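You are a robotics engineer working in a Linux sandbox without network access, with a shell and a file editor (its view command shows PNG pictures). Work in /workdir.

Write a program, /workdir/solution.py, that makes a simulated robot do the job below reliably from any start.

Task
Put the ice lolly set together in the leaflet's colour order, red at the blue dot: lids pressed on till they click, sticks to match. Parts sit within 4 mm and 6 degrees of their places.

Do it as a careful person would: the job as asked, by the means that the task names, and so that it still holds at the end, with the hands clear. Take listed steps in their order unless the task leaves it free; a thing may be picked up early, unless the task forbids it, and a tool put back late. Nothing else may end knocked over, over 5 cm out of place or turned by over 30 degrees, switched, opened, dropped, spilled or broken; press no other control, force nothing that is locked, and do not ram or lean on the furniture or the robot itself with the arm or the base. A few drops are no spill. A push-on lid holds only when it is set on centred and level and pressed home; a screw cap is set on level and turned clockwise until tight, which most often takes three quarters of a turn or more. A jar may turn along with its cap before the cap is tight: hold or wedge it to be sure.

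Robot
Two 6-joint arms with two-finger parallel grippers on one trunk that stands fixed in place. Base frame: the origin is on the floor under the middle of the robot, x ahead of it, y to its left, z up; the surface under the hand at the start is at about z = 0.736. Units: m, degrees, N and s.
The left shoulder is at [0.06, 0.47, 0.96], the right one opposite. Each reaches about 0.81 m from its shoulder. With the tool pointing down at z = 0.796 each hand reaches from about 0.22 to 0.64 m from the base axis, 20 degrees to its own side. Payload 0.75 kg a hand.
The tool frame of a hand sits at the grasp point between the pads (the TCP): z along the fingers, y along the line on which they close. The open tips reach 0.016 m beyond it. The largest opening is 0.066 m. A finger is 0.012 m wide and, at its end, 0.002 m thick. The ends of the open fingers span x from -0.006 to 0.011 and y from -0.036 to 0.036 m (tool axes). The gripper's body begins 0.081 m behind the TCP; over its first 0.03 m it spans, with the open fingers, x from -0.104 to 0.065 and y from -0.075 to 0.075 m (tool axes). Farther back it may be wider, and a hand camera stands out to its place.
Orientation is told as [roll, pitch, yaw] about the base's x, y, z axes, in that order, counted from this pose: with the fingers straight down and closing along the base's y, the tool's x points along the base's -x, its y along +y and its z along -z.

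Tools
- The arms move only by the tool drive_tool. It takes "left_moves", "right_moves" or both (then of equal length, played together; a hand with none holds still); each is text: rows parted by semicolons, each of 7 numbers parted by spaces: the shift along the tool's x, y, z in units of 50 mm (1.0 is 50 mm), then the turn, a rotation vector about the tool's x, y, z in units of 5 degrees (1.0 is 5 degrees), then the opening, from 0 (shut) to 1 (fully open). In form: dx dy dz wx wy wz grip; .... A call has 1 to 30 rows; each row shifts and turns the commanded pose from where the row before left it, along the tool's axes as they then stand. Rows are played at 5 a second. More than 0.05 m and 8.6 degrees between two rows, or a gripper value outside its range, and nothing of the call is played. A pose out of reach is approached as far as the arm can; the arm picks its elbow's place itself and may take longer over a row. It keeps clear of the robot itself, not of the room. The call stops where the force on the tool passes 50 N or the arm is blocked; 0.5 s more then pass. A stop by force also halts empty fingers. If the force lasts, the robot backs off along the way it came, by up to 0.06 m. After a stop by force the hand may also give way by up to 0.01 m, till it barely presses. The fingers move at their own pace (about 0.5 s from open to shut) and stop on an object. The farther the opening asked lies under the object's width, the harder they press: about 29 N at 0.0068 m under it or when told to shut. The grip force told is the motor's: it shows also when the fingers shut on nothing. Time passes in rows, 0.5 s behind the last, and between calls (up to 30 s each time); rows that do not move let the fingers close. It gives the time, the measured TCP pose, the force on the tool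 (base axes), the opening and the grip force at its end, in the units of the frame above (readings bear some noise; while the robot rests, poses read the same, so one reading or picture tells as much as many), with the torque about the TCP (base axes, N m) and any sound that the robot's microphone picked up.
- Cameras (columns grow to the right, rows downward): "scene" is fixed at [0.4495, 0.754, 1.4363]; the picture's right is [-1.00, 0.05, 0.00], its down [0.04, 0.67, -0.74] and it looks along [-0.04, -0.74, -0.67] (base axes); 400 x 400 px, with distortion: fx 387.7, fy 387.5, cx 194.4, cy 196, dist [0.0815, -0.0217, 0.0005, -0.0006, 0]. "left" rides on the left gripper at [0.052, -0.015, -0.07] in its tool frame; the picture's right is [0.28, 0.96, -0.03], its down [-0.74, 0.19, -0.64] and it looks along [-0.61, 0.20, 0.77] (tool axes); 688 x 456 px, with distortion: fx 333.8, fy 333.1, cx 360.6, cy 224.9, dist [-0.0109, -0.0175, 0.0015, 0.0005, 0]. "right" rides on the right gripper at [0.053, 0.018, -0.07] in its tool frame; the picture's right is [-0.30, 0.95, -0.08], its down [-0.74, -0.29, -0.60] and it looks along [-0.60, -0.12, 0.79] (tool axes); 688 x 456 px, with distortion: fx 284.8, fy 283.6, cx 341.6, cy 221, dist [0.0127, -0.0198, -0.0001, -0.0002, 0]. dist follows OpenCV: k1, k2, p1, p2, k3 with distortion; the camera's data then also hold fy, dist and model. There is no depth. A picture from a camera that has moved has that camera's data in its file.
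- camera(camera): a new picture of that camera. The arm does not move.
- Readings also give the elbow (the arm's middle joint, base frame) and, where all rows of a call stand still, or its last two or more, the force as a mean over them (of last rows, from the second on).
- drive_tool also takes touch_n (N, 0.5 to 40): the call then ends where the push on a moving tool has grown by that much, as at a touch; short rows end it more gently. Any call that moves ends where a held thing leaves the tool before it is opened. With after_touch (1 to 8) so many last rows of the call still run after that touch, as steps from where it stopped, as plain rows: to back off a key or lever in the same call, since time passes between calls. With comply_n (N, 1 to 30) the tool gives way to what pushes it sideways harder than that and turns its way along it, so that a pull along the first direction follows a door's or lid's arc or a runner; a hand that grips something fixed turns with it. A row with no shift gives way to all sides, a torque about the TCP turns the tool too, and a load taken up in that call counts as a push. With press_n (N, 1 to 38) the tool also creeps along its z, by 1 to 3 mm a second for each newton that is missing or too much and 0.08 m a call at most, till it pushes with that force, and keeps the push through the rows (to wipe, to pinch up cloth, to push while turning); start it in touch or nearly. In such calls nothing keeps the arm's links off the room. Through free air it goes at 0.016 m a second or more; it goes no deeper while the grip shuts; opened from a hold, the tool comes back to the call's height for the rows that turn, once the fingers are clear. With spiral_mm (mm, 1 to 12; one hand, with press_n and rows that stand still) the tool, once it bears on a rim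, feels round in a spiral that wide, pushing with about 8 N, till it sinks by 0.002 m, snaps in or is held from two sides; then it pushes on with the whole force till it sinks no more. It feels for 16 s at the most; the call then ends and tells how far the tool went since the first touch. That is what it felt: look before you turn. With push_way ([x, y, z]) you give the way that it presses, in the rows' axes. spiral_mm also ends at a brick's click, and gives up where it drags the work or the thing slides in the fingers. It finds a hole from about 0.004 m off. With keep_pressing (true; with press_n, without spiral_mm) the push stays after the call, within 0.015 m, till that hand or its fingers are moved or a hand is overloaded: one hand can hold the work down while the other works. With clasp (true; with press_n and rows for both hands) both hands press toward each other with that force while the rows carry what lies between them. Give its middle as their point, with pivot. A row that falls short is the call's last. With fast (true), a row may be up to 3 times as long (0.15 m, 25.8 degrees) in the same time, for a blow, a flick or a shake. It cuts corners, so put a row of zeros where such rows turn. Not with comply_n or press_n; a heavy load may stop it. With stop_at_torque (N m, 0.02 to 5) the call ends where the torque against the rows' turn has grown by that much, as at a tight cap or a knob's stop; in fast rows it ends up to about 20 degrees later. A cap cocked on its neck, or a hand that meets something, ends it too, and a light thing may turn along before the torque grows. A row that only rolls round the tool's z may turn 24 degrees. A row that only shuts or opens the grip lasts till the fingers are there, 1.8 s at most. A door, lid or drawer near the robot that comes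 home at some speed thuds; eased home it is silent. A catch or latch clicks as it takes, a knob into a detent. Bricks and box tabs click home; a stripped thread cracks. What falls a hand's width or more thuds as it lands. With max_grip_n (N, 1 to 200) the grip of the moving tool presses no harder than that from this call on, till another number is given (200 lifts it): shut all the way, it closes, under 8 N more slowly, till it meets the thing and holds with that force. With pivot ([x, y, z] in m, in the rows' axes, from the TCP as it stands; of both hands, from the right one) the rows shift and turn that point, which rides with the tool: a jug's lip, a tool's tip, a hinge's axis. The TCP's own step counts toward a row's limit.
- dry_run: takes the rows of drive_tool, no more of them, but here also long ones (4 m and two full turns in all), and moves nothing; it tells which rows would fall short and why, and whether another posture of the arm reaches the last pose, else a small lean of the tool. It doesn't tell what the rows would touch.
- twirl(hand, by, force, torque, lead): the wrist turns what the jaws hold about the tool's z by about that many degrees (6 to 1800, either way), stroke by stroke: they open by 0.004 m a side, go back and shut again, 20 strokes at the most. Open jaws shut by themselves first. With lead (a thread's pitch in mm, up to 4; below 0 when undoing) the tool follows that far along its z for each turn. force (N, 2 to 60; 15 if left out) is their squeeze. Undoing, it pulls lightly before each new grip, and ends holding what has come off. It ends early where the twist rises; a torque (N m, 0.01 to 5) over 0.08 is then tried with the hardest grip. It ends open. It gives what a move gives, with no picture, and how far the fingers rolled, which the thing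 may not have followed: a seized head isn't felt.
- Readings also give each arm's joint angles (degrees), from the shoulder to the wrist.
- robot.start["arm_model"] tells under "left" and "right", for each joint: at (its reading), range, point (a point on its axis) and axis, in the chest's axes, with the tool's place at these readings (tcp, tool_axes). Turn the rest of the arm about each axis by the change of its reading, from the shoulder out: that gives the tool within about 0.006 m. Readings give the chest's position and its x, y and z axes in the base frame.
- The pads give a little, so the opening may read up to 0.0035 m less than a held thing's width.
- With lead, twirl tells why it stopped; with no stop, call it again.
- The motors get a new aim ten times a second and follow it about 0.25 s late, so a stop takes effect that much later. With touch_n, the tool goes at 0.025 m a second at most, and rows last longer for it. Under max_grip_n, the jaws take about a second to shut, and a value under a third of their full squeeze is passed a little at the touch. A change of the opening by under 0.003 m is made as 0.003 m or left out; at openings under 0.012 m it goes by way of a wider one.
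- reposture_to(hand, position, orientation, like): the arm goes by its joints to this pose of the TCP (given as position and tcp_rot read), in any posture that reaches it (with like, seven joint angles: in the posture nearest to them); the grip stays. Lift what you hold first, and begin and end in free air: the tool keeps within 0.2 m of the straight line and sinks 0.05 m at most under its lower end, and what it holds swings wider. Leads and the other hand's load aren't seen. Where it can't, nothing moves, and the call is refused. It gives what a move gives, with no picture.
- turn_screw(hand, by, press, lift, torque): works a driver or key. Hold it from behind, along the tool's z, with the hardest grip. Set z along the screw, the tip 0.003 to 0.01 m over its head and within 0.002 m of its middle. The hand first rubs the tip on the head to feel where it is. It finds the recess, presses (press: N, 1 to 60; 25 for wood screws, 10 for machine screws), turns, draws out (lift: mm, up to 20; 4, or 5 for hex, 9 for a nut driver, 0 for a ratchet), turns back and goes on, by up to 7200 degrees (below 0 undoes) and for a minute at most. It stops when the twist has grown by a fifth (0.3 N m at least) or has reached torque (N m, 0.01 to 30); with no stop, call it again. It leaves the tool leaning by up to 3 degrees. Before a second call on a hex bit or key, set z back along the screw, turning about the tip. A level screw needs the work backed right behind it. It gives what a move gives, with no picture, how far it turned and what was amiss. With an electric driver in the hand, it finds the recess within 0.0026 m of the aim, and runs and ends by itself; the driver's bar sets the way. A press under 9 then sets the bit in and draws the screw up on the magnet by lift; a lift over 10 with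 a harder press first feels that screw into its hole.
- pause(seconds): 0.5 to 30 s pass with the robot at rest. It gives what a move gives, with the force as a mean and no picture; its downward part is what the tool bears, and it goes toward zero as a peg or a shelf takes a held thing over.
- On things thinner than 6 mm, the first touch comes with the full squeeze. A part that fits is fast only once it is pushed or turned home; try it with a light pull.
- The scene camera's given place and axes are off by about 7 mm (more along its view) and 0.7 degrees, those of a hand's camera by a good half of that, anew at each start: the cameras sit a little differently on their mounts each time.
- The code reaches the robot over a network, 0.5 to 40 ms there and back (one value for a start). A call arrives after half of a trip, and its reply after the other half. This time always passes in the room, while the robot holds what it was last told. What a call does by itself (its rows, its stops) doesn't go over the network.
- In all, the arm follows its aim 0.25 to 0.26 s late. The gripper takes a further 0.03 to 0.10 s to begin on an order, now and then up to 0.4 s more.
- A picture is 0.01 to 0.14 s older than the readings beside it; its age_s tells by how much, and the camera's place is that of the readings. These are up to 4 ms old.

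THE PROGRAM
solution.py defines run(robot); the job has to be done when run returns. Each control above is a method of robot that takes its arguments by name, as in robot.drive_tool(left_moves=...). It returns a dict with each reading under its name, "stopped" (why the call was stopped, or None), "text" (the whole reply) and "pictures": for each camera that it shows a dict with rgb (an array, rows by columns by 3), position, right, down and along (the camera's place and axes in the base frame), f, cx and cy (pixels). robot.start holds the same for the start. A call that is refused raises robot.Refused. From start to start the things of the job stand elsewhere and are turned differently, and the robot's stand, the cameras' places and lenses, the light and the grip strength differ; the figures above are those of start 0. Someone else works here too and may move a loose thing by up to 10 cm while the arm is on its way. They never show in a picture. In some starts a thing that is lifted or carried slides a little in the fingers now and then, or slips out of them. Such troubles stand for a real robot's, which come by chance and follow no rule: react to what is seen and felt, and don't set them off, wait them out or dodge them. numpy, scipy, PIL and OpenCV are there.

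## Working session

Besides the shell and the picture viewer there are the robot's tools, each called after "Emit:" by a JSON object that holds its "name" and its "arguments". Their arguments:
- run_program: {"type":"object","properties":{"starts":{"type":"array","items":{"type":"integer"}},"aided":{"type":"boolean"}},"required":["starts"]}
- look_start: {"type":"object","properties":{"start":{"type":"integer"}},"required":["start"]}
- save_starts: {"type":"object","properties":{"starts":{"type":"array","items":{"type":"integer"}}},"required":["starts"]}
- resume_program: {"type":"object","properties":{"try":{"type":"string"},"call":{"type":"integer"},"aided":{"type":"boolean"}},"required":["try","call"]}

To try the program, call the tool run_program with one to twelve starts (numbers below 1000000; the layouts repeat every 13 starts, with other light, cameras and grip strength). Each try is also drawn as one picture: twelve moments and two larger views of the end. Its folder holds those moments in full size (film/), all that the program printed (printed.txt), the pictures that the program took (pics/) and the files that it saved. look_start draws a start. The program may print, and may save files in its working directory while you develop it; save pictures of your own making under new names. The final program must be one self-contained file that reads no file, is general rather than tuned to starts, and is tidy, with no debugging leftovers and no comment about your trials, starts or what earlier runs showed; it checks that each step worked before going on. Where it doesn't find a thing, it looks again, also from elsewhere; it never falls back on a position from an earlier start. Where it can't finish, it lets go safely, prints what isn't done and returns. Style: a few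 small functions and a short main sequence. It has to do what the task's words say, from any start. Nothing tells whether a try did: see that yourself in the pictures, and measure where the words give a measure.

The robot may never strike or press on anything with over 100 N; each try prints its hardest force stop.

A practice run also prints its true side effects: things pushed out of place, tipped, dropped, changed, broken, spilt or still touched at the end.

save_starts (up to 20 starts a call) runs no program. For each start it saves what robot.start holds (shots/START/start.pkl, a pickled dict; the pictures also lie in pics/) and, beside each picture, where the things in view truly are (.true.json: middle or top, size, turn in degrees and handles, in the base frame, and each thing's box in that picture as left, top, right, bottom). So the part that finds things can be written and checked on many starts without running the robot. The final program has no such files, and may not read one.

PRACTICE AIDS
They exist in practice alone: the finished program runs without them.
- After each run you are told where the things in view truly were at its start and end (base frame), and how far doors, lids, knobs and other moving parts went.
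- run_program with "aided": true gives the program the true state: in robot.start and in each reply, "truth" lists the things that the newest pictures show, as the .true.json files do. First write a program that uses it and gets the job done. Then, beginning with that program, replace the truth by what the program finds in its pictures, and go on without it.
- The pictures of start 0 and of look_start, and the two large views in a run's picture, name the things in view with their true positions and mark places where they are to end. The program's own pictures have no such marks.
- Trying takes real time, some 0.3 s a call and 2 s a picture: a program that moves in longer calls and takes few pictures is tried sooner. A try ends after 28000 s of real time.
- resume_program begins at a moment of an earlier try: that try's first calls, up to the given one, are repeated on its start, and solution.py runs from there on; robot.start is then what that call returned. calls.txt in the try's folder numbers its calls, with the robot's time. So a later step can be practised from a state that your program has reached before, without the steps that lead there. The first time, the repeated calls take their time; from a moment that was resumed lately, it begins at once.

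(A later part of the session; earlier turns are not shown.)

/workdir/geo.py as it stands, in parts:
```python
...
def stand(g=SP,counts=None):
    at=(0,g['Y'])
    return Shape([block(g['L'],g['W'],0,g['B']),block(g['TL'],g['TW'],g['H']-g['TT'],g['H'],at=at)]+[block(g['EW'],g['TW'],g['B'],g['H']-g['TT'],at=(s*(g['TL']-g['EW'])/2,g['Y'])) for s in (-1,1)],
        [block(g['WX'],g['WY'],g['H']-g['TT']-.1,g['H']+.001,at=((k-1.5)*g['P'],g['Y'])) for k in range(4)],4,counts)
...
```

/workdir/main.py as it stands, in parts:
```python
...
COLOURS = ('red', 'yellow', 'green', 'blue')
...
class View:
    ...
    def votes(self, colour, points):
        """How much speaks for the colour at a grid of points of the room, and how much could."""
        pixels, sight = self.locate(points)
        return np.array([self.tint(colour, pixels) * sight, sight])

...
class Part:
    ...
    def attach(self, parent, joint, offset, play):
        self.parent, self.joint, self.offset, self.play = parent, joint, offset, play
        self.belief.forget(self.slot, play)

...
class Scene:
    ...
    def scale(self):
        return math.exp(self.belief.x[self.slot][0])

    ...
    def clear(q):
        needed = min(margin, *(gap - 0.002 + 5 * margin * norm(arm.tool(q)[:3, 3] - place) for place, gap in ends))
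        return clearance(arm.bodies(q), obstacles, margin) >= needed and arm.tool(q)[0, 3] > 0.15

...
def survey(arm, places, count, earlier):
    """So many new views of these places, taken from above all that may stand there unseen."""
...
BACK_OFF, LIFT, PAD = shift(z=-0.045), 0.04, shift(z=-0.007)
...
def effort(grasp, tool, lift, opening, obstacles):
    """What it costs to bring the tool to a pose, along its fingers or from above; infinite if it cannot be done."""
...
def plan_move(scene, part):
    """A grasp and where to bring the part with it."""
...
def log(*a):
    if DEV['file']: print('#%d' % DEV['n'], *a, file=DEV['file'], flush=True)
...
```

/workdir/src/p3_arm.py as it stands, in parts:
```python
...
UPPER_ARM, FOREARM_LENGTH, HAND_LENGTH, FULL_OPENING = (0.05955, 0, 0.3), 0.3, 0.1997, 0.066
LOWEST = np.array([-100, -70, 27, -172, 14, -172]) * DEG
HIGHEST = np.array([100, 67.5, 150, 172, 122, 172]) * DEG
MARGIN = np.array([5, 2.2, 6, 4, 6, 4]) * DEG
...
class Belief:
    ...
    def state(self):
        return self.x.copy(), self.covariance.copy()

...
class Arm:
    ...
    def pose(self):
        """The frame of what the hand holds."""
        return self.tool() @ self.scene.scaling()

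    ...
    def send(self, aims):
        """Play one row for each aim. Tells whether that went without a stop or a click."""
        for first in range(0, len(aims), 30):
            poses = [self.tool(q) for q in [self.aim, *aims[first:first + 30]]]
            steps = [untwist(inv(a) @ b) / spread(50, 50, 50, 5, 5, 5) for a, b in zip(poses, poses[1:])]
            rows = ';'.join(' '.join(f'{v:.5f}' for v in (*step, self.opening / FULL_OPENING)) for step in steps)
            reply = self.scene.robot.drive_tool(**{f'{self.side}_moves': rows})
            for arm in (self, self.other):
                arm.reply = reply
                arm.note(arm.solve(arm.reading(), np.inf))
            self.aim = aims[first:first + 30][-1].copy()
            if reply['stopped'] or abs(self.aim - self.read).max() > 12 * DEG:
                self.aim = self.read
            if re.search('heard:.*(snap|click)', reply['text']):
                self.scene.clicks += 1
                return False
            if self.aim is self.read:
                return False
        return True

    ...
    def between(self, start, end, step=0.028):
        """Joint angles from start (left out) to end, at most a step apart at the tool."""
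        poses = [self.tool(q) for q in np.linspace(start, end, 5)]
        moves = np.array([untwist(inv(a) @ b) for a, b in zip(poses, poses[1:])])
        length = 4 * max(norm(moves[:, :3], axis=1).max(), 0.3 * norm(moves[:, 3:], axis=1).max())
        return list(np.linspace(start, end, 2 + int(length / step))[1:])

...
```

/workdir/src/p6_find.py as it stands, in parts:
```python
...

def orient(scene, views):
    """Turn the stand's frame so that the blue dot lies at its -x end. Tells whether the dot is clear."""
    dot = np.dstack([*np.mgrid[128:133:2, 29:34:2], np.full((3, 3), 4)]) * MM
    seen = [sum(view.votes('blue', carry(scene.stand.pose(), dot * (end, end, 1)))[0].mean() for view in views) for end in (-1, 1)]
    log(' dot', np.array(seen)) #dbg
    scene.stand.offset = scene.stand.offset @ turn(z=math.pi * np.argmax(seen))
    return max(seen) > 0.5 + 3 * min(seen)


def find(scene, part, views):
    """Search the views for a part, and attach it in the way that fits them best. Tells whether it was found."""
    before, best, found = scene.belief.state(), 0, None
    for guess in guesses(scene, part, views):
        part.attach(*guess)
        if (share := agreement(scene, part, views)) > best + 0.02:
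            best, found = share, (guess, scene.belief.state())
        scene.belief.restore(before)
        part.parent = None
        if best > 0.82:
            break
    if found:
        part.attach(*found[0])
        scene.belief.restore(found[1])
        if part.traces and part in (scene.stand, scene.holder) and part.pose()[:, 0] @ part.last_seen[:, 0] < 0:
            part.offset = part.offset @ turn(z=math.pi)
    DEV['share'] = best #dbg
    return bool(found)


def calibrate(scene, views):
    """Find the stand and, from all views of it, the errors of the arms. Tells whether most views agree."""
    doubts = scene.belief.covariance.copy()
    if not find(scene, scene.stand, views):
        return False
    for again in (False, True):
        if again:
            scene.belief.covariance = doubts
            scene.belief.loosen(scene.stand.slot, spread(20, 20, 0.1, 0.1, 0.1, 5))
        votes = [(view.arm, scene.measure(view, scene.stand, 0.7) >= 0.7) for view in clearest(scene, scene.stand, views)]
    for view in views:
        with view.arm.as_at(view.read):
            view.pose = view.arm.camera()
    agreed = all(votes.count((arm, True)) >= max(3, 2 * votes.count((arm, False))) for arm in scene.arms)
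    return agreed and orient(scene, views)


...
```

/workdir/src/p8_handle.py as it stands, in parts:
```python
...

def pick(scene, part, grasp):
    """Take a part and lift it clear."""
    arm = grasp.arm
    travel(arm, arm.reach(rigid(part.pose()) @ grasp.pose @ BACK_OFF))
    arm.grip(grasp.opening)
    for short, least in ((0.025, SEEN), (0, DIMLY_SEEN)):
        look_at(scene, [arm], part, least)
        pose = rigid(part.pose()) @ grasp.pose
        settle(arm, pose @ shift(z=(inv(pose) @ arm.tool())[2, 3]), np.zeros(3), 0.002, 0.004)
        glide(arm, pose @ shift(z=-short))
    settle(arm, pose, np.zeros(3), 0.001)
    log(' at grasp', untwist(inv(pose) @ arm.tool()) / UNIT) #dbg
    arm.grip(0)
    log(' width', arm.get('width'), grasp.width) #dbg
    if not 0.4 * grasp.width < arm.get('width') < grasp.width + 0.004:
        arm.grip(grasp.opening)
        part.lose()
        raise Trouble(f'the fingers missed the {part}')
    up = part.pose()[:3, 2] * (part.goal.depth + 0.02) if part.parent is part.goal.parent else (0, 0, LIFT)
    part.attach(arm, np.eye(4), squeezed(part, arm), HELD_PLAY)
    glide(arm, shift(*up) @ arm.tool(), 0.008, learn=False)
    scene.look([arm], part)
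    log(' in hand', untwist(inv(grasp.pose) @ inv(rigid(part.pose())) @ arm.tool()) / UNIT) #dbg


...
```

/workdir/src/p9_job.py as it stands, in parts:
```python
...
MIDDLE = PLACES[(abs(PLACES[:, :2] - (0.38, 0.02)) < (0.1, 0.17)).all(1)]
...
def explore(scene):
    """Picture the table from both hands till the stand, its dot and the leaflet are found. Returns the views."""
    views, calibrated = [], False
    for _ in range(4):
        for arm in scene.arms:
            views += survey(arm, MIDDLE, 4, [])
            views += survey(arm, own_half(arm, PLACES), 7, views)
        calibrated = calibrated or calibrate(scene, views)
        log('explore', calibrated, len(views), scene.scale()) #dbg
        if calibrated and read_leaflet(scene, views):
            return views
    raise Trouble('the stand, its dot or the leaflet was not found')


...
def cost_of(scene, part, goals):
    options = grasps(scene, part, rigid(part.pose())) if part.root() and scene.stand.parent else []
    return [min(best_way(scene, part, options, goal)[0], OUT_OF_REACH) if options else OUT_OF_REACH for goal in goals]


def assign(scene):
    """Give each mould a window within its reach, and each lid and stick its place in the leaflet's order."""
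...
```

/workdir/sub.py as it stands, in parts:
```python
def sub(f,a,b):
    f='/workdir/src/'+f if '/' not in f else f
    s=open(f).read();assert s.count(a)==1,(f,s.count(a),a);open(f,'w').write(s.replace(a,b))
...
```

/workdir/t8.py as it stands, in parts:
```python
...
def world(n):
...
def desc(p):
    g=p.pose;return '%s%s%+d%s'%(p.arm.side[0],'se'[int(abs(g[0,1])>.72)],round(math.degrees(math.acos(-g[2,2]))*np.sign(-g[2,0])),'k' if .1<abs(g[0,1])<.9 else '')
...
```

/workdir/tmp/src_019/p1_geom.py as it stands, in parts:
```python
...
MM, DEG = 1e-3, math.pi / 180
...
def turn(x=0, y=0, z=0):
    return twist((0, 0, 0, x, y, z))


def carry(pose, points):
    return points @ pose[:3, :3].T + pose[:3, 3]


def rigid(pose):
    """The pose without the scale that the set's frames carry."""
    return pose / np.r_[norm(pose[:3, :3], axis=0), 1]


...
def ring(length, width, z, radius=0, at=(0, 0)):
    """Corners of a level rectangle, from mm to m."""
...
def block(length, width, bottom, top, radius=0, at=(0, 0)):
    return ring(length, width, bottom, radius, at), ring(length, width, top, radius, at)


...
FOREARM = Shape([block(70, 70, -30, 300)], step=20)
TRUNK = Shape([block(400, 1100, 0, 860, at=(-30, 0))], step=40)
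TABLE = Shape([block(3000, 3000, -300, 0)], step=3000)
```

View /workdir/tmp/m.png

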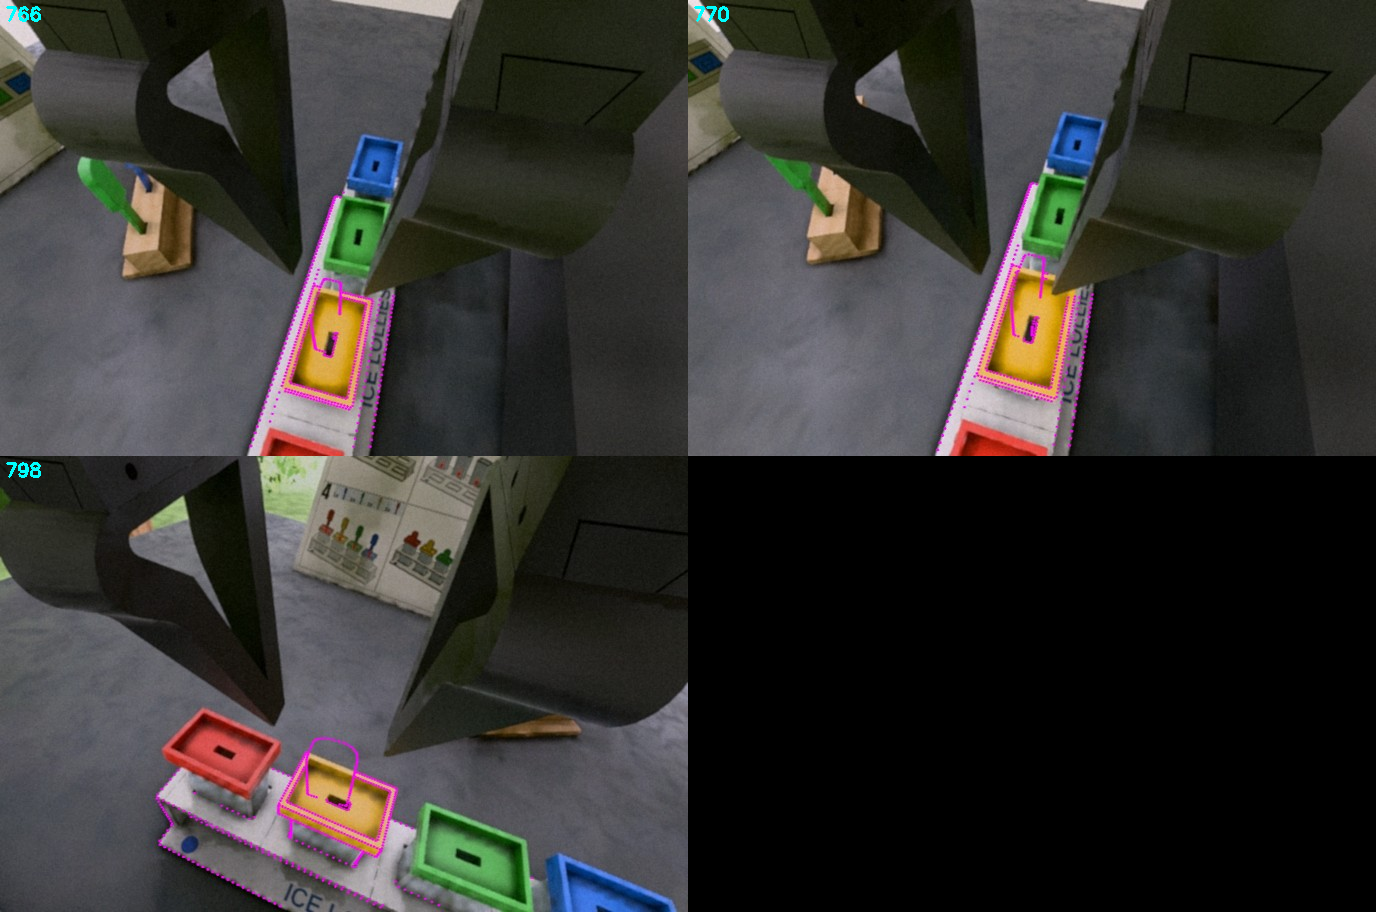

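```bash
cd /workdir && cat > e1.py <<'E'
from sub import *
sub('p1_geom.py',"block(400, 1100, 0, 860, at=(-30, 0))","block(380, 1100, 0, 885)")
sub('p3_arm.py',"""[-100, -70, 27, -172, 14, -172]""","[-100, -70, 27, -168, 14, -168]")
sub('p3_arm.py',"""[100, 67.5, 150, 172, 122, 172]""","[100, 67.5, 150, 168, 118, 168]")
sub('p3_arm.py',"if reply['stopped'] or abs(","if reply['stopped'] or 'out of reach' in reply['text'] or abs(")
between('p6_find.py',"def orient(","def find(",'''def dot_places(scene, size=3):
    """Circles round the two places on the stand where its dot may be."""
    return np.array([carry(scene.stand.pose(), ring(size, size, 4.5, size / 2, (130 * end, 31 * end))) for end in (-1, 1)])


def orient(scene, views):
    """Turn the stand's frame so that the blue dot lies at its -x end. Tells whether the dot is clear."""
    dot, around = (np.array([view.votes('blue', dot_places(scene, size))[0].mean(1) for view in views]) for size in (4, 24))
    seen = np.maximum(dot - 3 * around, 0).sum(0)
    log(' dot', seen) #dbg
    scene.stand.offset = scene.stand.offset @ turn(z=math.pi * seen.argmax())
    return seen.max() > 0.5 + 3 * seen.min()


''')
sub('p6_find.py',"""    agreed = all(votes.count((arm, True)) >= max(3, 2 * votes.count((arm, False))) for arm in scene.arms)
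    return agreed and orient(scene, views)
""","""    return all(votes.count((arm, True)) >= max(3, 2 * votes.count((arm, False))) for arm in scene.arms)
""")
sub('p6_find.py',"""    before, best, found = scene.belief.state(), 0, None
""","""    before, found, part.parent = scene.belief.state(), None, None
    best = 0.74 if part.colour in COLOURS and part.tries < 5 else 0
""")
sub('p9_job.py',"survey(arm, MIDDLE, 4, [])","survey(arm, dot_places(scene)[:, 0] if calibrated else MIDDLE, 4, [])")
sub('p9_job.py',"if calibrated and read_leaflet","if calibrated and orient(scene, views) and read_leaflet")
sub('p8_handle.py',"""        pose = rigid(part.pose()) @ grasp.pose
""","""        pose = grasp_pose(scene, part, grasp)
""")
sub('p8_handle.py',"def pick(",'''def grasp_pose(scene, part, grasp):
    """The tool pose for a grasp of the part as last seen; it leans a little more or less if the arm needs that."""
    poses = [rigid(part.pose()) @ grasp.pose @ inv(PAD) @ turn(y=lean * DEG) @ PAD for lean in (0, 2, -2, 4, -4, 6, -6)]
    bold, obstacles = grasp._replace(slack=0.7), scene.obstacles(part)[1:]
    return next((pose for pose in poses if effort(bold, pose, LIFT, grasp.opening, obstacles) < np.inf), poses[0])


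def pick(''')
E
python3 e1.py; cat > t32.py <<'E'
from off import *
import t8
# planner Monte Carlo: only the far parts
rng=np.random.default_rng(int(sys.argv[1]))
for n in map(int,sys.argv[3:]):
  out={}
  for rep in range(int(sys.argv[2])):
    scene=t8.world(n);s0=scene.scale();s=rng.uniform(.92,1.08);dz=rng.uniform(-.012,.012);b=rng.normal(0,.003,2)
    scene.belief.x[scene.slot]=math.log(s),dz
    for a in scene.arms: scene.belief.x[a.offsets]=rng.normal(0,1,6)*np.array([1,.5,.5,2,1,3])*DEG
    for p in scene.parts:
        if p.parent is scene: p.joint[:2,3]=(p.joint[:2,3]*s0+b)/s
    scene.order=list(COLOURS);assign(scene)
    for group in (scene.moulds,scene.lids.values(),scene.sticks.values()):
      jobs=[p for p in group if p.parent];costs={p:cost_of(scene,p,[p.goal])[0] for p in jobs}
      for p in sorted(jobs,key=lambda p:-(costs[p]%50)):
        if costs[p]>=50:
            line=''
            for k in range(3):
                try: gr,end=plan_move(scene,p)
                except Trouble: line+='XXXX(%.2f,%.0f)'%(s,dz*1000);break
                line+=desc(gr)+('*' if gr.slack==.3 else '**' if gr.slack else '');p.attach(*end[:3],np.zeros(6))
                if end.parent is p.goal.parent: break
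                line+='>H>' if end.parent is scene.holder else '>' if end.offset[2,2]>.5 else '>L>'
            out.setdefault(str(p),[]).append(line)
        p.attach(*p.goal[:3],np.zeros(6))
  for k,v in out.items(): print(n,k,*v,flush=True)
E
python3 build.py off; export NB=1 OMP_NUM_THREADS=1 OPENBLAS_NUM_THREADS=1; (python3 t32.py 1 8 5 6 0 1 2 3 7 > tmp/mc1.txt 2>&1 & python3 t32.py 2 8 4 10 11 8 9 12 > tmp/mc2.txt 2>&1; wait); cat tmp/mc1.txt tmp/mc2.txt
```

```text
6 yellow lid re+36>rs+20 re+36>rs+20 re+36>rs+20 re+36>rs+20 re+36>rs+20 re+32** re+36>rs+20 re+36>rs+20
2 yellow lid re+35* re+12>rs+28 re+12>rs+28 re-37** re+12>ls+20 re+12>rs+28
2 blue stick le+59*>H>le+28 le+60>H>le+28 le+60>H>le+28 le+59*>H>le+28 le+60>H>le+28 rs+44k ls+44k le+59*>H>le+28
4 white mould ls+41k** ls+41k* ls+53k** XXXX(0.94,-11) ls+41k* ls+56k** ls+41k*>ls-4 ls+41k**
11 green lid rs+12>ls+4 rs+12>ls+4 rs+12>ls+4 rs+12>ls+4 rs+12>ls+4 rs+12>ls+4 rs+12>ls+4 rs+12>ls+4
8 blue stick le+47*>H>ls+41* le+44>H>ls+36 le+52>H>ls+44 le+52>H>ls+44 le+52>H>ls+44 le+50*>H>ls+44* le+47*>H>ls+41* le+52>H>ls+44
9 blue lid rs+12>ls-4 re+4>ls+4 rs+12>ls+4 re+12>ls+4 re+4>ls-4 re+12>ls+4 re+12>ls+4 re+20>ls+4
```

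```bash
cd /workdir && ls && wc -l src/*.py
```

```text
an1.py
an10.py
an11.py
an12.py
an13.py
an14.py
an15.py
an2.py
an3.py
an4.py
an5.py
an6.py
an7.py
an8.py
an9.py
body.py
build.py
ck.py
e1.py
explib.py
fake.py
final.py
geo.py
kin.py
lg.sh
lint.py
main.py
mk129.py
mont.py
off.py
ov.py
ov2.py
pics
rd.py
runs
shots
solution.py
src
st1.py
start0
sub.py
t1.py
t10.py
t11.py
t12.py
t13.py
t14.py
t15.py
t16.py
t17.py
t18.py
t19.py
t2.py
t20.py
t21.py
t22.py
t23.py
t24.py
t25.py
t26.py
t27.py
t28.py
t29.py
t3.py
t30.py
t31.py
t32.py
t4.py
t5.py
t6.py
t7.py
t8.py
t9.py
tmp
truth.py
vis.py
      2 src/ckpt.py
     62 src/dev.py
     18 src/exp_fault.py
     15 src/exp_noise.py
     19 src/exp_press.py
      9 src/exp_survey.py
     14 src/go.py
    170 src/p1_geom.py
    218 src/p2_vision.py
    206 src/p3_arm.py
    154 src/p4_scene.py
    164 src/p5_paths.py
    180 src/p6_find.py
    130 src/p7_plan.py
    244 src/p8_handle.py
    186 src/p9_job.py
   1791 total
```

```bash
cd /workdir && cat src/p1_geom.py src/p2_vision.py
```

```text
"""Assemble the ice lolly set: moulds into the stand, lids onto the moulds, sticks through the lids.

The hand cameras fit edge models to the things. One Kalman filter holds the things' poses and the
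errors of both arms. Grasps, views and paths are searched against these models.
"""
import contextlib
import functools
import itertools
import math
import re
from collections import namedtuple

import cv2
import numpy as np
from numpy.linalg import inv, norm
from scipy.ndimage import binary_fill_holes
from scipy.spatial.transform import Rotation

MM, DEG = 1e-3, math.pi / 180
RNG = np.random.default_rng(0)


# ---------------------------------------------------------------- poses

def twist(v):
    """Pose from a shift and a rotation vector."""
    pose = np.eye(4)
    pose[:3, :3], pose[:3, 3] = cv2.Rodrigues(np.array(v[3:], float))[0], v[:3]
    return pose


def untwist(pose):
    return np.r_[pose[:3, 3], Rotation.from_matrix(pose[:3, :3]).as_rotvec()]


def shift(x=0, y=0, z=0):
    return np.array([[1, 0, 0, x], [0, 1, 0, y], [0, 0, 1, z], [0, 0, 0, 1.0]])


def turn(x=0, y=0, z=0):
    return twist((0, 0, 0, x, y, z))


def carry(pose, points):
    return points @ pose[:3, :3].T + pose[:3, 3]


def rigid(pose):
    """The pose without the scale that the set's frames carry."""
    return pose / np.r_[norm(pose[:3, :3], axis=0), 1]


def unscaled(pose):
    """A scaled pose in a camera's frame as the rigid one that gives the same picture."""
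    return np.vstack([pose[:3] / norm(pose[:3, 0]), pose[3]])


def spread(*values):
    """Standard deviations of a pose: three in mm, then three in degrees."""
    return np.array(values) * np.repeat([MM, DEG], 3)


# ---------------------------------------------------------------- shapes

def ring(length, width, z, radius=0, at=(0, 0)):
    """Corners of a level rectangle, from mm to m."""
    corners = []
    for quarter, signs in enumerate([(1, 1), (-1, 1), (-1, -1), (1, -1)]):
        centre = np.add(at, np.multiply(signs, (length / 2 - radius, width / 2 - radius)))
        for angle in (np.linspace(0, 90, 4 if radius else 1) + 90 * quarter) * DEG:
            corners.append([*(centre + radius * np.array([math.cos(angle), math.sin(angle)])), z])
    return np.array(corners) * MM


def block(length, width, bottom, top, radius=0, at=(0, 0)):
    return ring(length, width, bottom, radius, at), ring(length, width, top, radius, at)


class Shape:
    """Convex solids, each spanned by two rings, less convex holes; sampled along its edges."""

    def __init__(self, solids, holes=(), step=2.0):
        pieces = [*solids, *holes]
        faces = 2 + max(len(low) for low, _ in pieces)
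        planes, lines = [], []
        for low, high in pieces:
            cap = np.cross(low[1] - low[0], low[2] - low[1])
            normals = np.vstack([np.cross(np.roll(low, -1, 0) - low, high - low), cap, cap])
            points = np.vstack([low, low[0], high[0]])
            outward = np.sign(((points - (low + high).mean(0) / 2) * normals).sum(1))
            normals *= (outward / norm(normals, axis=1))[:, None]
            planes.append(np.resize(np.c_[normals, (normals * points).sum(1)], (faces, 4)))
            lines += [*zip(low, np.roll(low, -1, 0)), *zip(high, np.roll(high, -1, 0)), *zip(low, high)]
        self.normals, self.offsets = np.array(planes)[..., :3], np.array(planes)[..., 3]
        self.solids, self.corners = len(solids), np.vstack([np.vstack(solid) for solid in solids])
        self.low, self.high = self.corners.min(0), self.corners.max(0)
        self.centre, self.radius = (self.low + self.high) / 2, norm(self.high - self.low) / 2
        starts, ends = np.swapaxes(lines, 0, 1)
        lengths = norm(ends - starts, axis=1)
        counts = np.round(lengths / (step * MM)).astype(int)
        self.edge = np.repeat(np.arange(len(lines)), counts)
        along = np.concatenate([(np.arange(count) + 0.5) / max(count, 1) for count in counts])
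        self.points = starts[self.edge] + (ends - starts)[self.edge] * along[:, None]
        self.tangents = ((ends - starts) / lengths[:, None])[self.edge]

    def cast(self, pose, rays):
        """Depth and surface normal at which rays from the origin first meet the shape at pose."""
        back = inv(pose)
        slope = self.normals @ (back[:3, :3] @ rays.T) + 1e-12
        reach = (self.offsets - self.normals @ back[:3, 3])[..., None] / slope
        ahead, behind = np.where(slope < 0, reach, -np.inf), np.where(slope > 0, reach, np.inf)
        enter, leave = ahead.max(1), behind.min(1)
        solid = np.arange(len(enter))[:, None] < self.solids
        depth = np.where(solid, enter, leave)
        inside = (depth[:, None] + 1e-7 > enter) & (depth[:, None] + 1e-7 < leave)
        real = inside[:, :self.solids].any(1) & ~inside[:, self.solids:].any(1) & (enter < leave) & (depth > 0)
        piece, ray = np.where(real, depth, np.inf).argmin(0), np.arange(len(rays))
        face = np.where(solid, ahead.argmax(1), behind.argmin(1))[piece, ray]
        normals = self.normals[piece, face] * np.where(solid[piece], 1, -1)
        return np.where(real[piece, ray], depth[piece, ray], np.inf), normals @ rigid(pose)[:3, :3].T

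    def distance(self, points, limit):
        """How near the points come to the solids, up to limit."""
        points = points[((points > self.low - limit) & (points < self.high + limit)).all(1)]
        heights = self.normals[:self.solids] @ points.T - self.offsets[:self.solids, :, None]
        return heights.max(1).min(initial=limit)


def clearance(bodies, obstacles, limit):
    """Smallest gap, up to limit, between two lists of (shape, pose)."""
    for (shape, pose), (other, other_pose) in itertools.product(bodies, obstacles):
        between = inv(pose) @ other_pose
        if norm(carry(between, other.centre) - shape.centre) < shape.radius + 1.1 * other.radius + limit:
            limit = shape.distance(carry(between, other.points), limit)
            limit = other.distance(carry(inv(between), shape.points), limit)
    return limit


def stick_face(y):
    half = [(10.9, 66), (11.65, 97), (10.7, 102.8), (8.15, 105.7), (4.1, 107.6)]
    return np.array([(x, y, z) for x, z in half + [(-x, z) for x, z in half[::-1]]]) * MM


@functools.lru_cache
def hand_shape(opening, camera_y):
    """Fingers, rail, bracket, camera and wrist in the tool frame; the arguments are in whole mm."""
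    sections = [(13, 2.5, 16), (50, 24, -41), (62, 28, -66), (56, 40, -82)]
    solids = [block(52, 148, -106, -81, at=(4, 0)), block(86, 48, -140, -85, at=(-63, 0)),
              block(44, 30, -104, -75, at=(42, camera_y)), block(60, 72, -230, -104)]
    for side in (1, -1):
        rings = [ring(wide, thick, z, at=(2, side * (opening + thick) / 2)) for wide, thick, z in sections]
        solids += zip(rings[1:], rings)
    return Shape(solids, step=6)


WINDOWS = [(k - 1.5) * 69.95 for k in range(4)]
SLOTS = [(k - 1.5) * 50 for k in range(4)]
SHAPES = {
    'stand': Shape([block(292, 80, 3.9, 4), block(291.6, 50.1, 44.6, 50.1)]
                   + [block(6, 50.1, 4, 44.6, at=(x, 0)) for x in (-142.8, 142.8)],
                   [block(45.2, 25.2, 44.5, 50.101, at=(x, 0)) for x in WINDOWS], step=4),
    'holder': Shape([block(200, 60, 1, 8), block(200, 28, 8, 38)], step=4),
    'mould': Shape([(ring(42, 22, 0, 3), ring(46, 26, 85, 3.8))], [(ring(36, 16, 3), ring(40, 20, 85.001))]),
    'lid': Shape([block(54, 34, 6, 17), block(38.5, 18.6, 0, 6.1)],
                 [block(48.2, 28, 10.1, 17.001), block(12.7, 4.45, -0.001, 10.101)], step=1.5),
    'stick': Shape([block(11.8, 3.2, 0, 66.1), (stick_face(-3.75), stick_face(3.75))], step=1.5),
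}
FOREARM = Shape([block(70, 70, -30, 300)], step=20)
TRUNK = Shape([block(380, 1100, 0, 885)], step=40)
TABLE = Shape([block(3000, 3000, -300, 0)], step=3000)


# ---------------------------------------------------------------- pictures

CHANNELS = {'red': (1, -0.5, -0.5), 'yellow': (0.5, 0.5, -1), 'green': (-0.5, 1, -0.5), 'blue': (-0.7, -0.3, 1),
            'wood': (0.9, 0.1, -1)}
HUES = {'red': (0, 18, 0.45), 'yellow': (50, 13, 0.38), 'green': (122, 35, 0.34), 'blue': (215, 25, 0.5),
        'wood': (27, 16, 0.3)}
COLOURS = ('red', 'yellow', 'green', 'blue')
Edges = namedtuple('Edges', 'pixels normals motion lines sizes sort worth')
CREASE, RIM, FAINT = range(3)
Fit = namedtuple('Fit', 'move information quality count')


def camera_pose(picture):
    pose = shift(*picture['position'])
    pose[:3, :3] = Rotation.from_matrix(np.array([picture['right'], picture['down'], picture['along']]).T).as_matrix()
    return pose


def sample(image, pixels):
    pixels = pixels.astype(np.float32)
    return cv2.remap(image, pixels[..., 0], pixels[..., 1], cv2.INTER_LINEAR, borderMode=cv2.BORDER_REPLICATE)


class View:
    """A white-balanced picture with its lens, the camera's pose and how both arms stood."""

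    def __init__(self, picture, arm):
        self.arm, self.pose, self.read = arm, arm.camera(), arm.read
        self.hand, self.other_arm = arm.hand(), arm.other.bodies(load=False)
        self.focal = np.array([picture['f'], picture.get('fy', picture['f'])])
        self.middle = np.array([picture['cx'], picture['cy']])
        self.lens = picture.get('dist', np.zeros(5))
        rgb = np.ascontiguousarray(picture['rgb'], np.uint8)
        patches = cv2.resize(rgb, None, fx=0.2, fy=0.2, interpolation=cv2.INTER_AREA).reshape(-1, 3)
        grey = patches[(patches.min(1) > 0.6 * patches.max(1)) & (patches.min(1) > 20) & (patches.max(1) < 250)]
        self.rgb = cv2.transform(rgb, np.diag(grey.mean() / grey.mean(0))) if len(grey) else rgb
        self.size = np.array(rgb.shape[1::-1])
        self.masks = {}

    def project(self, points):
        """Pixels of points in the camera's frame, and which of them lie in the picture."""
        x, y = np.moveaxis(points[..., :2] / np.maximum(points[..., 2:], 1e-3), -1, 0)
        (k1, k2, p1, p2, k3), r = self.lens, np.minimum(x * x + y * y, 3)
        gain = 1 + r * (k1 + r * (k2 + r * k3))
        bent = np.stack([x * gain + 2 * p1 * x * y + p2 * (r + 2 * x * x),
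                         y * gain + 2 * p2 * x * y + p1 * (r + 2 * y * y)], -1)
        pixels = bent * self.focal + self.middle
        return pixels, (points[..., 2] > 0.02) & (pixels > 4).all(-1) & (pixels < self.size - 5).all(-1)

    def open_sky(self):
        """One where the camera's own hand is not in the way, else zero."""
        pixels = np.moveaxis(np.mgrid[4:self.size[1]:8, 4:self.size[0]:8][::-1], 0, -1)
        rays = np.c_[(pixels.reshape(-1, 2) - self.middle) / self.focal, np.ones(pixels[..., 0].size)]
        free = np.isinf(self.hand.cast(inv(self.arm.mount()), rays)[0]).reshape(pixels.shape[:2])
        return cv2.resize(np.uint8(free), tuple(self.size))

    def locate(self, points, pose=None):
        """The pixels of a grid of points of the room, and how well each is in sight, from 0 to 1."""
        rays = carry(inv(self.pose if pose is None else pose), points)
        pixels, inside = self.project(rays)
        return pixels, inside * np.minimum(1, 0.38 / norm(rays, axis=2)) ** 3 * sample(self.open_sky, pixels)

    def sight(self, points, pose=None):
        return self.locate(points[None], pose)[1][0]

    def votes(self, colour, points):
        """How much speaks for the colour at a grid of points of the room, and how much could."""
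        pixels, sight = self.locate(points)
        return np.array([self.tint(colour, pixels) * sight, sight])

    def channels(self, colour):
        """An image with one channel for a thing's creases and one that is bright within its outline."""
        if colour == 'white':
            return np.float32(cv2.merge([functools.reduce(cv2.min, cv2.split(self.rgb))] * 2))
        return cv2.transform(np.float32(self.rgb), np.float32([(0.5, 0.5, 0.5), CHANNELS[colour]]))

    def tint(self, colour, pixels):
        """How far the pixels have the colour, from 0 to 1. White counts as far as it outshines what is round it."""
        if colour not in self.masks:
            soft = cv2.GaussianBlur(np.float32(self.rgb), (0, 0), 0.7)
            hue, saturation, value = cv2.split(cv2.cvtColor(soft, cv2.COLOR_RGB2HSV))
            if colour == 'white':
                mask = (saturation < 0.3) * np.clip(value / (cv2.blur(value, (81, 81)) + 5) - 0.6, 0, 1)
            else:
                middle, width, full = HUES[colour]
                strength = np.minimum(2 * saturation / full - 1, saturation * value / 10 - 0.6)
                mask = (abs((hue - middle + 180) % 360 - 180) < width) * np.clip(strength, 0, 1)
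            self.masks[colour] = np.uint8(255 * mask)
        return sample(self.masks[colour], pixels) / 255


def first_hit(bodies, rays):
    """Depth at which each ray from the origin meets any of the bodies."""
    depth = np.full(len(rays), np.inf)
    for shape, pose in bodies:
        near = norm(np.cross(rays, carry(pose, shape.centre)), axis=1) < 1.1 * shape.radius * norm(rays, axis=1)
        if near.any():
            depth[near] = np.minimum(depth[near], shape.cast(pose, rays[near])[0])
    return depth


def outline(view, part, pose, alike, others):
    """The edges that a part at pose (camera frame) must show; normals point to the darker side."""
    shape = part.shape
    points = carry(pose, shape.points)
    across, far = np.cross(points, shape.tangents @ rigid(pose)[:3, :3].T), norm(points, axis=1)
    index = np.flatnonzero(view.project(points)[1] & (norm(across, axis=1) > 0.25 * far))
    points, across, slack = points[index], across[index], 1.5 * MM / far[index]
    across *= (far[index] / norm(across, axis=1) / view.focal[0])[:, None]
    (one, one_normal), (two, two_normal) = (shape.cast(pose, points + k * across) for k in (0.05, -0.05))
    rim = np.isinf(one) != np.isinf(two)
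    light = [np.where(np.isinf(depth), -9, normal @ view.pose[2, :3] - 0.1 * (depth > other + slack))
             for depth, normal, other in ((one, one_normal, two), (two, two_normal, one))]
    across *= np.where(light[0] > light[1], -1, 1)[:, None]
    turning = ((one_normal - two_normal) * across).sum(1) * (light[1] - light[0])
    ridge, cliff = ((one_normal * two_normal).sum(1) < 0.5) & (turning > 0), (one > two + 2 * slack) | (two > one + 2 * slack)
    broad = np.isfinite(shape.cast(pose, points - 1.2 * across)[0] + shape.cast(pose, points + 1.2 * across)[0])
    top = np.maximum(*light) > 0.5
    keep = rim | ((ridge | cliff) & top & broad & (abs(np.minimum(one, two) - 1) < slack) & (part.kind != 'stick'))
    shaded = carry(view.pose, points)[:, 2] < part.scene.pose()[2, 3] + 0.025
    worth = np.select([top & cliff, rim & ~shaded], [1, 0.45], 0.25) if part.kind == 'mould' else np.where(rim, 1, 0.4)
    index, points, across, rim, worth, slack = (values[keep] for values in (index, points, across, rim, worth, slack))
    keep = np.minimum(*(first_hit(alike + others, points + k * across) for k in (2, -2))) > 1 - 2 * slack
    sort = np.where(rim, np.where(np.isfinite(first_hit(alike, points + 2 * across)), FAINT, RIM), CREASE)
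    index, points, across, sort, worth = (values[keep] for values in (index, points, across, sort, worth))
    pixels = view.project(points)[0]
    normals = view.project(points + across)[0] - pixels
    normals /= norm(normals, axis=1, keepdims=True)
    sizes = view.focal[0] / points[:, 2]
    pull = np.dstack([np.tile(np.eye(2), (len(index), 1, 1)), -points[:, :2] / points[:, 2:]]) @ pose[:3, :3]
    motion = np.dstack([pull, np.cross(shape.points[index, None], pull)]) * sizes[:, None, None]
    return Edges(pixels, normals, motion, shape.edge[index], sizes, sort, np.where(sort == FAINT, 0.25, worth))


def contrasts(image, edges, reach):
    """Contrast across each edge sample, every half pixel within reach, relative to a clear edge."""
    offsets = np.arange(-reach - 1.5, reach + 1.6, 0.5)
    lines = edges.pixels[:, None] + offsets[:, None] * edges.normals[:, None]
    along = (edges.normals[:, ::-1] * (1, -1))[:, None]
    profile = sum(sample(image, lines + k * along) for k in (-1.2, 0, 1.2)) / 3
    falls = cv2.filter2D(profile, -1, np.float32([[1, 2, 2, 0, -2, -2, -1]]) / 5)[:, 3:-3]
    fall = np.choose(edges.sort[:, None], [falls[..., 0], falls[..., 1], 0.7 * norm(falls, axis=2)])
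    return fall / max(7.0, 0.2 * np.percentile(fall.max(1), 80))


def edge_distances(image, bins):
    """For each of so many directions: how far every pixel lies from an edge that darkens that way."""
    soft = cv2.GaussianBlur(image, (0, 0), 0.7)
    dx, dy = cv2.Sobel(soft, -1, 1, 0), cv2.Sobel(soft, -1, 0, 1)
    floor = max(22.0, 0.2 * np.percentile(np.hypot(dx, dy), 99))
    rows, columns = np.nonzero(cv2.Canny(np.int16(dx), np.int16(dy), 0.8 * floor, floor, L2gradient=True))
    angles, maps = np.arctan2(-dy[rows, columns], -dx[rows, columns]), np.ones((bins, *image.shape), np.uint8)
    for k, blank in enumerate(maps):
        blank[rows, columns] = np.cos(angles - 2 * math.pi * k / bins) < 0.88
    return np.array([cv2.distanceTransform(blank, cv2.DIST_L2, 3) for blank in maps]).clip(0, 100)


def coarse_move(image, edges, move, covariance):
    """The move within the covariance that lays most samples on edges, by a narrowing random search."""
    some, root = RNG.permutation(np.flatnonzero(edges.sort != FAINT))[:100], np.linalg.cholesky(covariance)
    motion, pixels = edges.motion[some] @ root, edges.pixels[some]
    reach = min(3 * norm(motion, axis=2).max() + 5, 100)
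    low, high = np.int32(np.maximum(pixels.min(0) - reach, 0)), np.int32(pixels.max(0) + reach)
    maps = np.vstack([edge_distances(channel, 12) for channel in cv2.split(image[low[1]:high[1], low[0]:high[0]])])
    bins = np.rint(np.arctan2(*edges.normals[some].T[::-1]) * 6 / math.pi).astype(int) % 12 + 12 * edges.sort[some]
    pixels = pixels - low - edges.motion[some] @ move
    mean, cloud, weights = np.linalg.solve(root, move), np.eye(6), edges.worth[some]
    for count in (2000, 1000) + (500,) * 8:
        scatter = np.linalg.cholesky(cloud)
        blur = max(1, 0.3 * norm(motion @ scatter, axis=(1, 2)).mean())
        trials = np.vstack([mean, mean + RNG.standard_normal((count, 6)) @ scatter.T])
        at = np.rint(pixels + np.tensordot(trials, motion, (1, 2))).astype(int).clip(0, np.array(maps.shape[:0:-1]) - 1)
        hits = 1 / (1 + (maps[bins, at[..., 1], at[..., 0]] / blur) ** 2) @ weights / weights.sum()
        best = trials[np.argsort(0.003 * (trials ** 2).sum(1) - hits)[:25]]
        mean, cloud = best[0], np.cov(best.T) + 0.05 * cloud
        if blur == 1:
            break
    return root @ mean


def fine_fit(image, edges, move, covariance, reach):
    """Robust least squares on the nearest edges. Blur may fatten the thing; each line has a small error of its own."""
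    fall = contrasts(image, edges, reach + 1)
    offsets = np.arange(-reach - 0.5, reach + 0.6, 0.5)
    peak = (fall[:, 1:-1] >= fall[:, :-2]) & (fall[:, 1:-1] > fall[:, 2:])
    score = peak * np.sqrt(np.maximum(fall[:, 1:-1], 0)) * np.exp(-(offsets / reach) ** 2)
    rows, at = np.arange(len(fall)), score.argmax(1)
    before, top, after = (fall[rows, at + k] for k in range(3))
    found = offsets[at] + 0.25 * (before - after) / np.minimum(before - 2 * top + after, -1e-6)
    trust = peak[rows, at] * np.clip(1.5 * top - 0.5, 0, 1)
    noise = 0.3 ** 2 + np.bincount(edges.lines)[edges.lines] * (0.15 ** 2 + (0.07 * MM * edges.sizes) ** 2)
    slopes = np.c_[np.einsum('ij,ijk->ik', edges.normals, edges.motion), np.ones(len(rows))]
    wanted = found + slopes[:, :6] @ move
    prior = np.pad(inv(covariance), (0, 1)) + np.diag([0] * 6 + [0.4 ** -2])
    move, tolerance = np.r_[move, 0], 0.7 + 0.15 * MM * edges.sizes
    for width in (reach, reach / 2, 1, 1, 1):
        weights = trust / noise / (1 + ((wanted - slopes @ move) / (width * tolerance)) ** 2) ** 2
        information = slopes.T @ (slopes * weights[:, None]) + prior
        move = np.linalg.solve(information, slopes.T @ (weights * wanted))
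    quality = np.average(trust * (abs(wanted - slopes @ move) < 1.2 * tolerance), weights=edges.worth)
    return Fit(move[:6], inv(inv(information)[:6, :6]), quality, len(rows))


def match(view, part, pose, covariance, bodies):
    """Fit the part's edges near pose (camera frame). None where too little of it is in view."""
    image, fit, move = view.channels(part.colour), None, np.zeros(6)
    for reach in (0, 3, 2):
        edges = outline(view, part, pose @ twist(move), *bodies)
        if edges.worth[edges.sort != FAINT].sum() < 22:
            return None
        if reach:
            fit = fine_fit(image, edges, move, covariance, reach)
        move = fit.move if reach else coarse_move(image, edges, move, covariance)
    tint = view.tint(part.colour, (edges.pixels - edges.normals)[None]).mean()
    return fit._replace(quality=fit.quality * min(1, 3 * tint))
```

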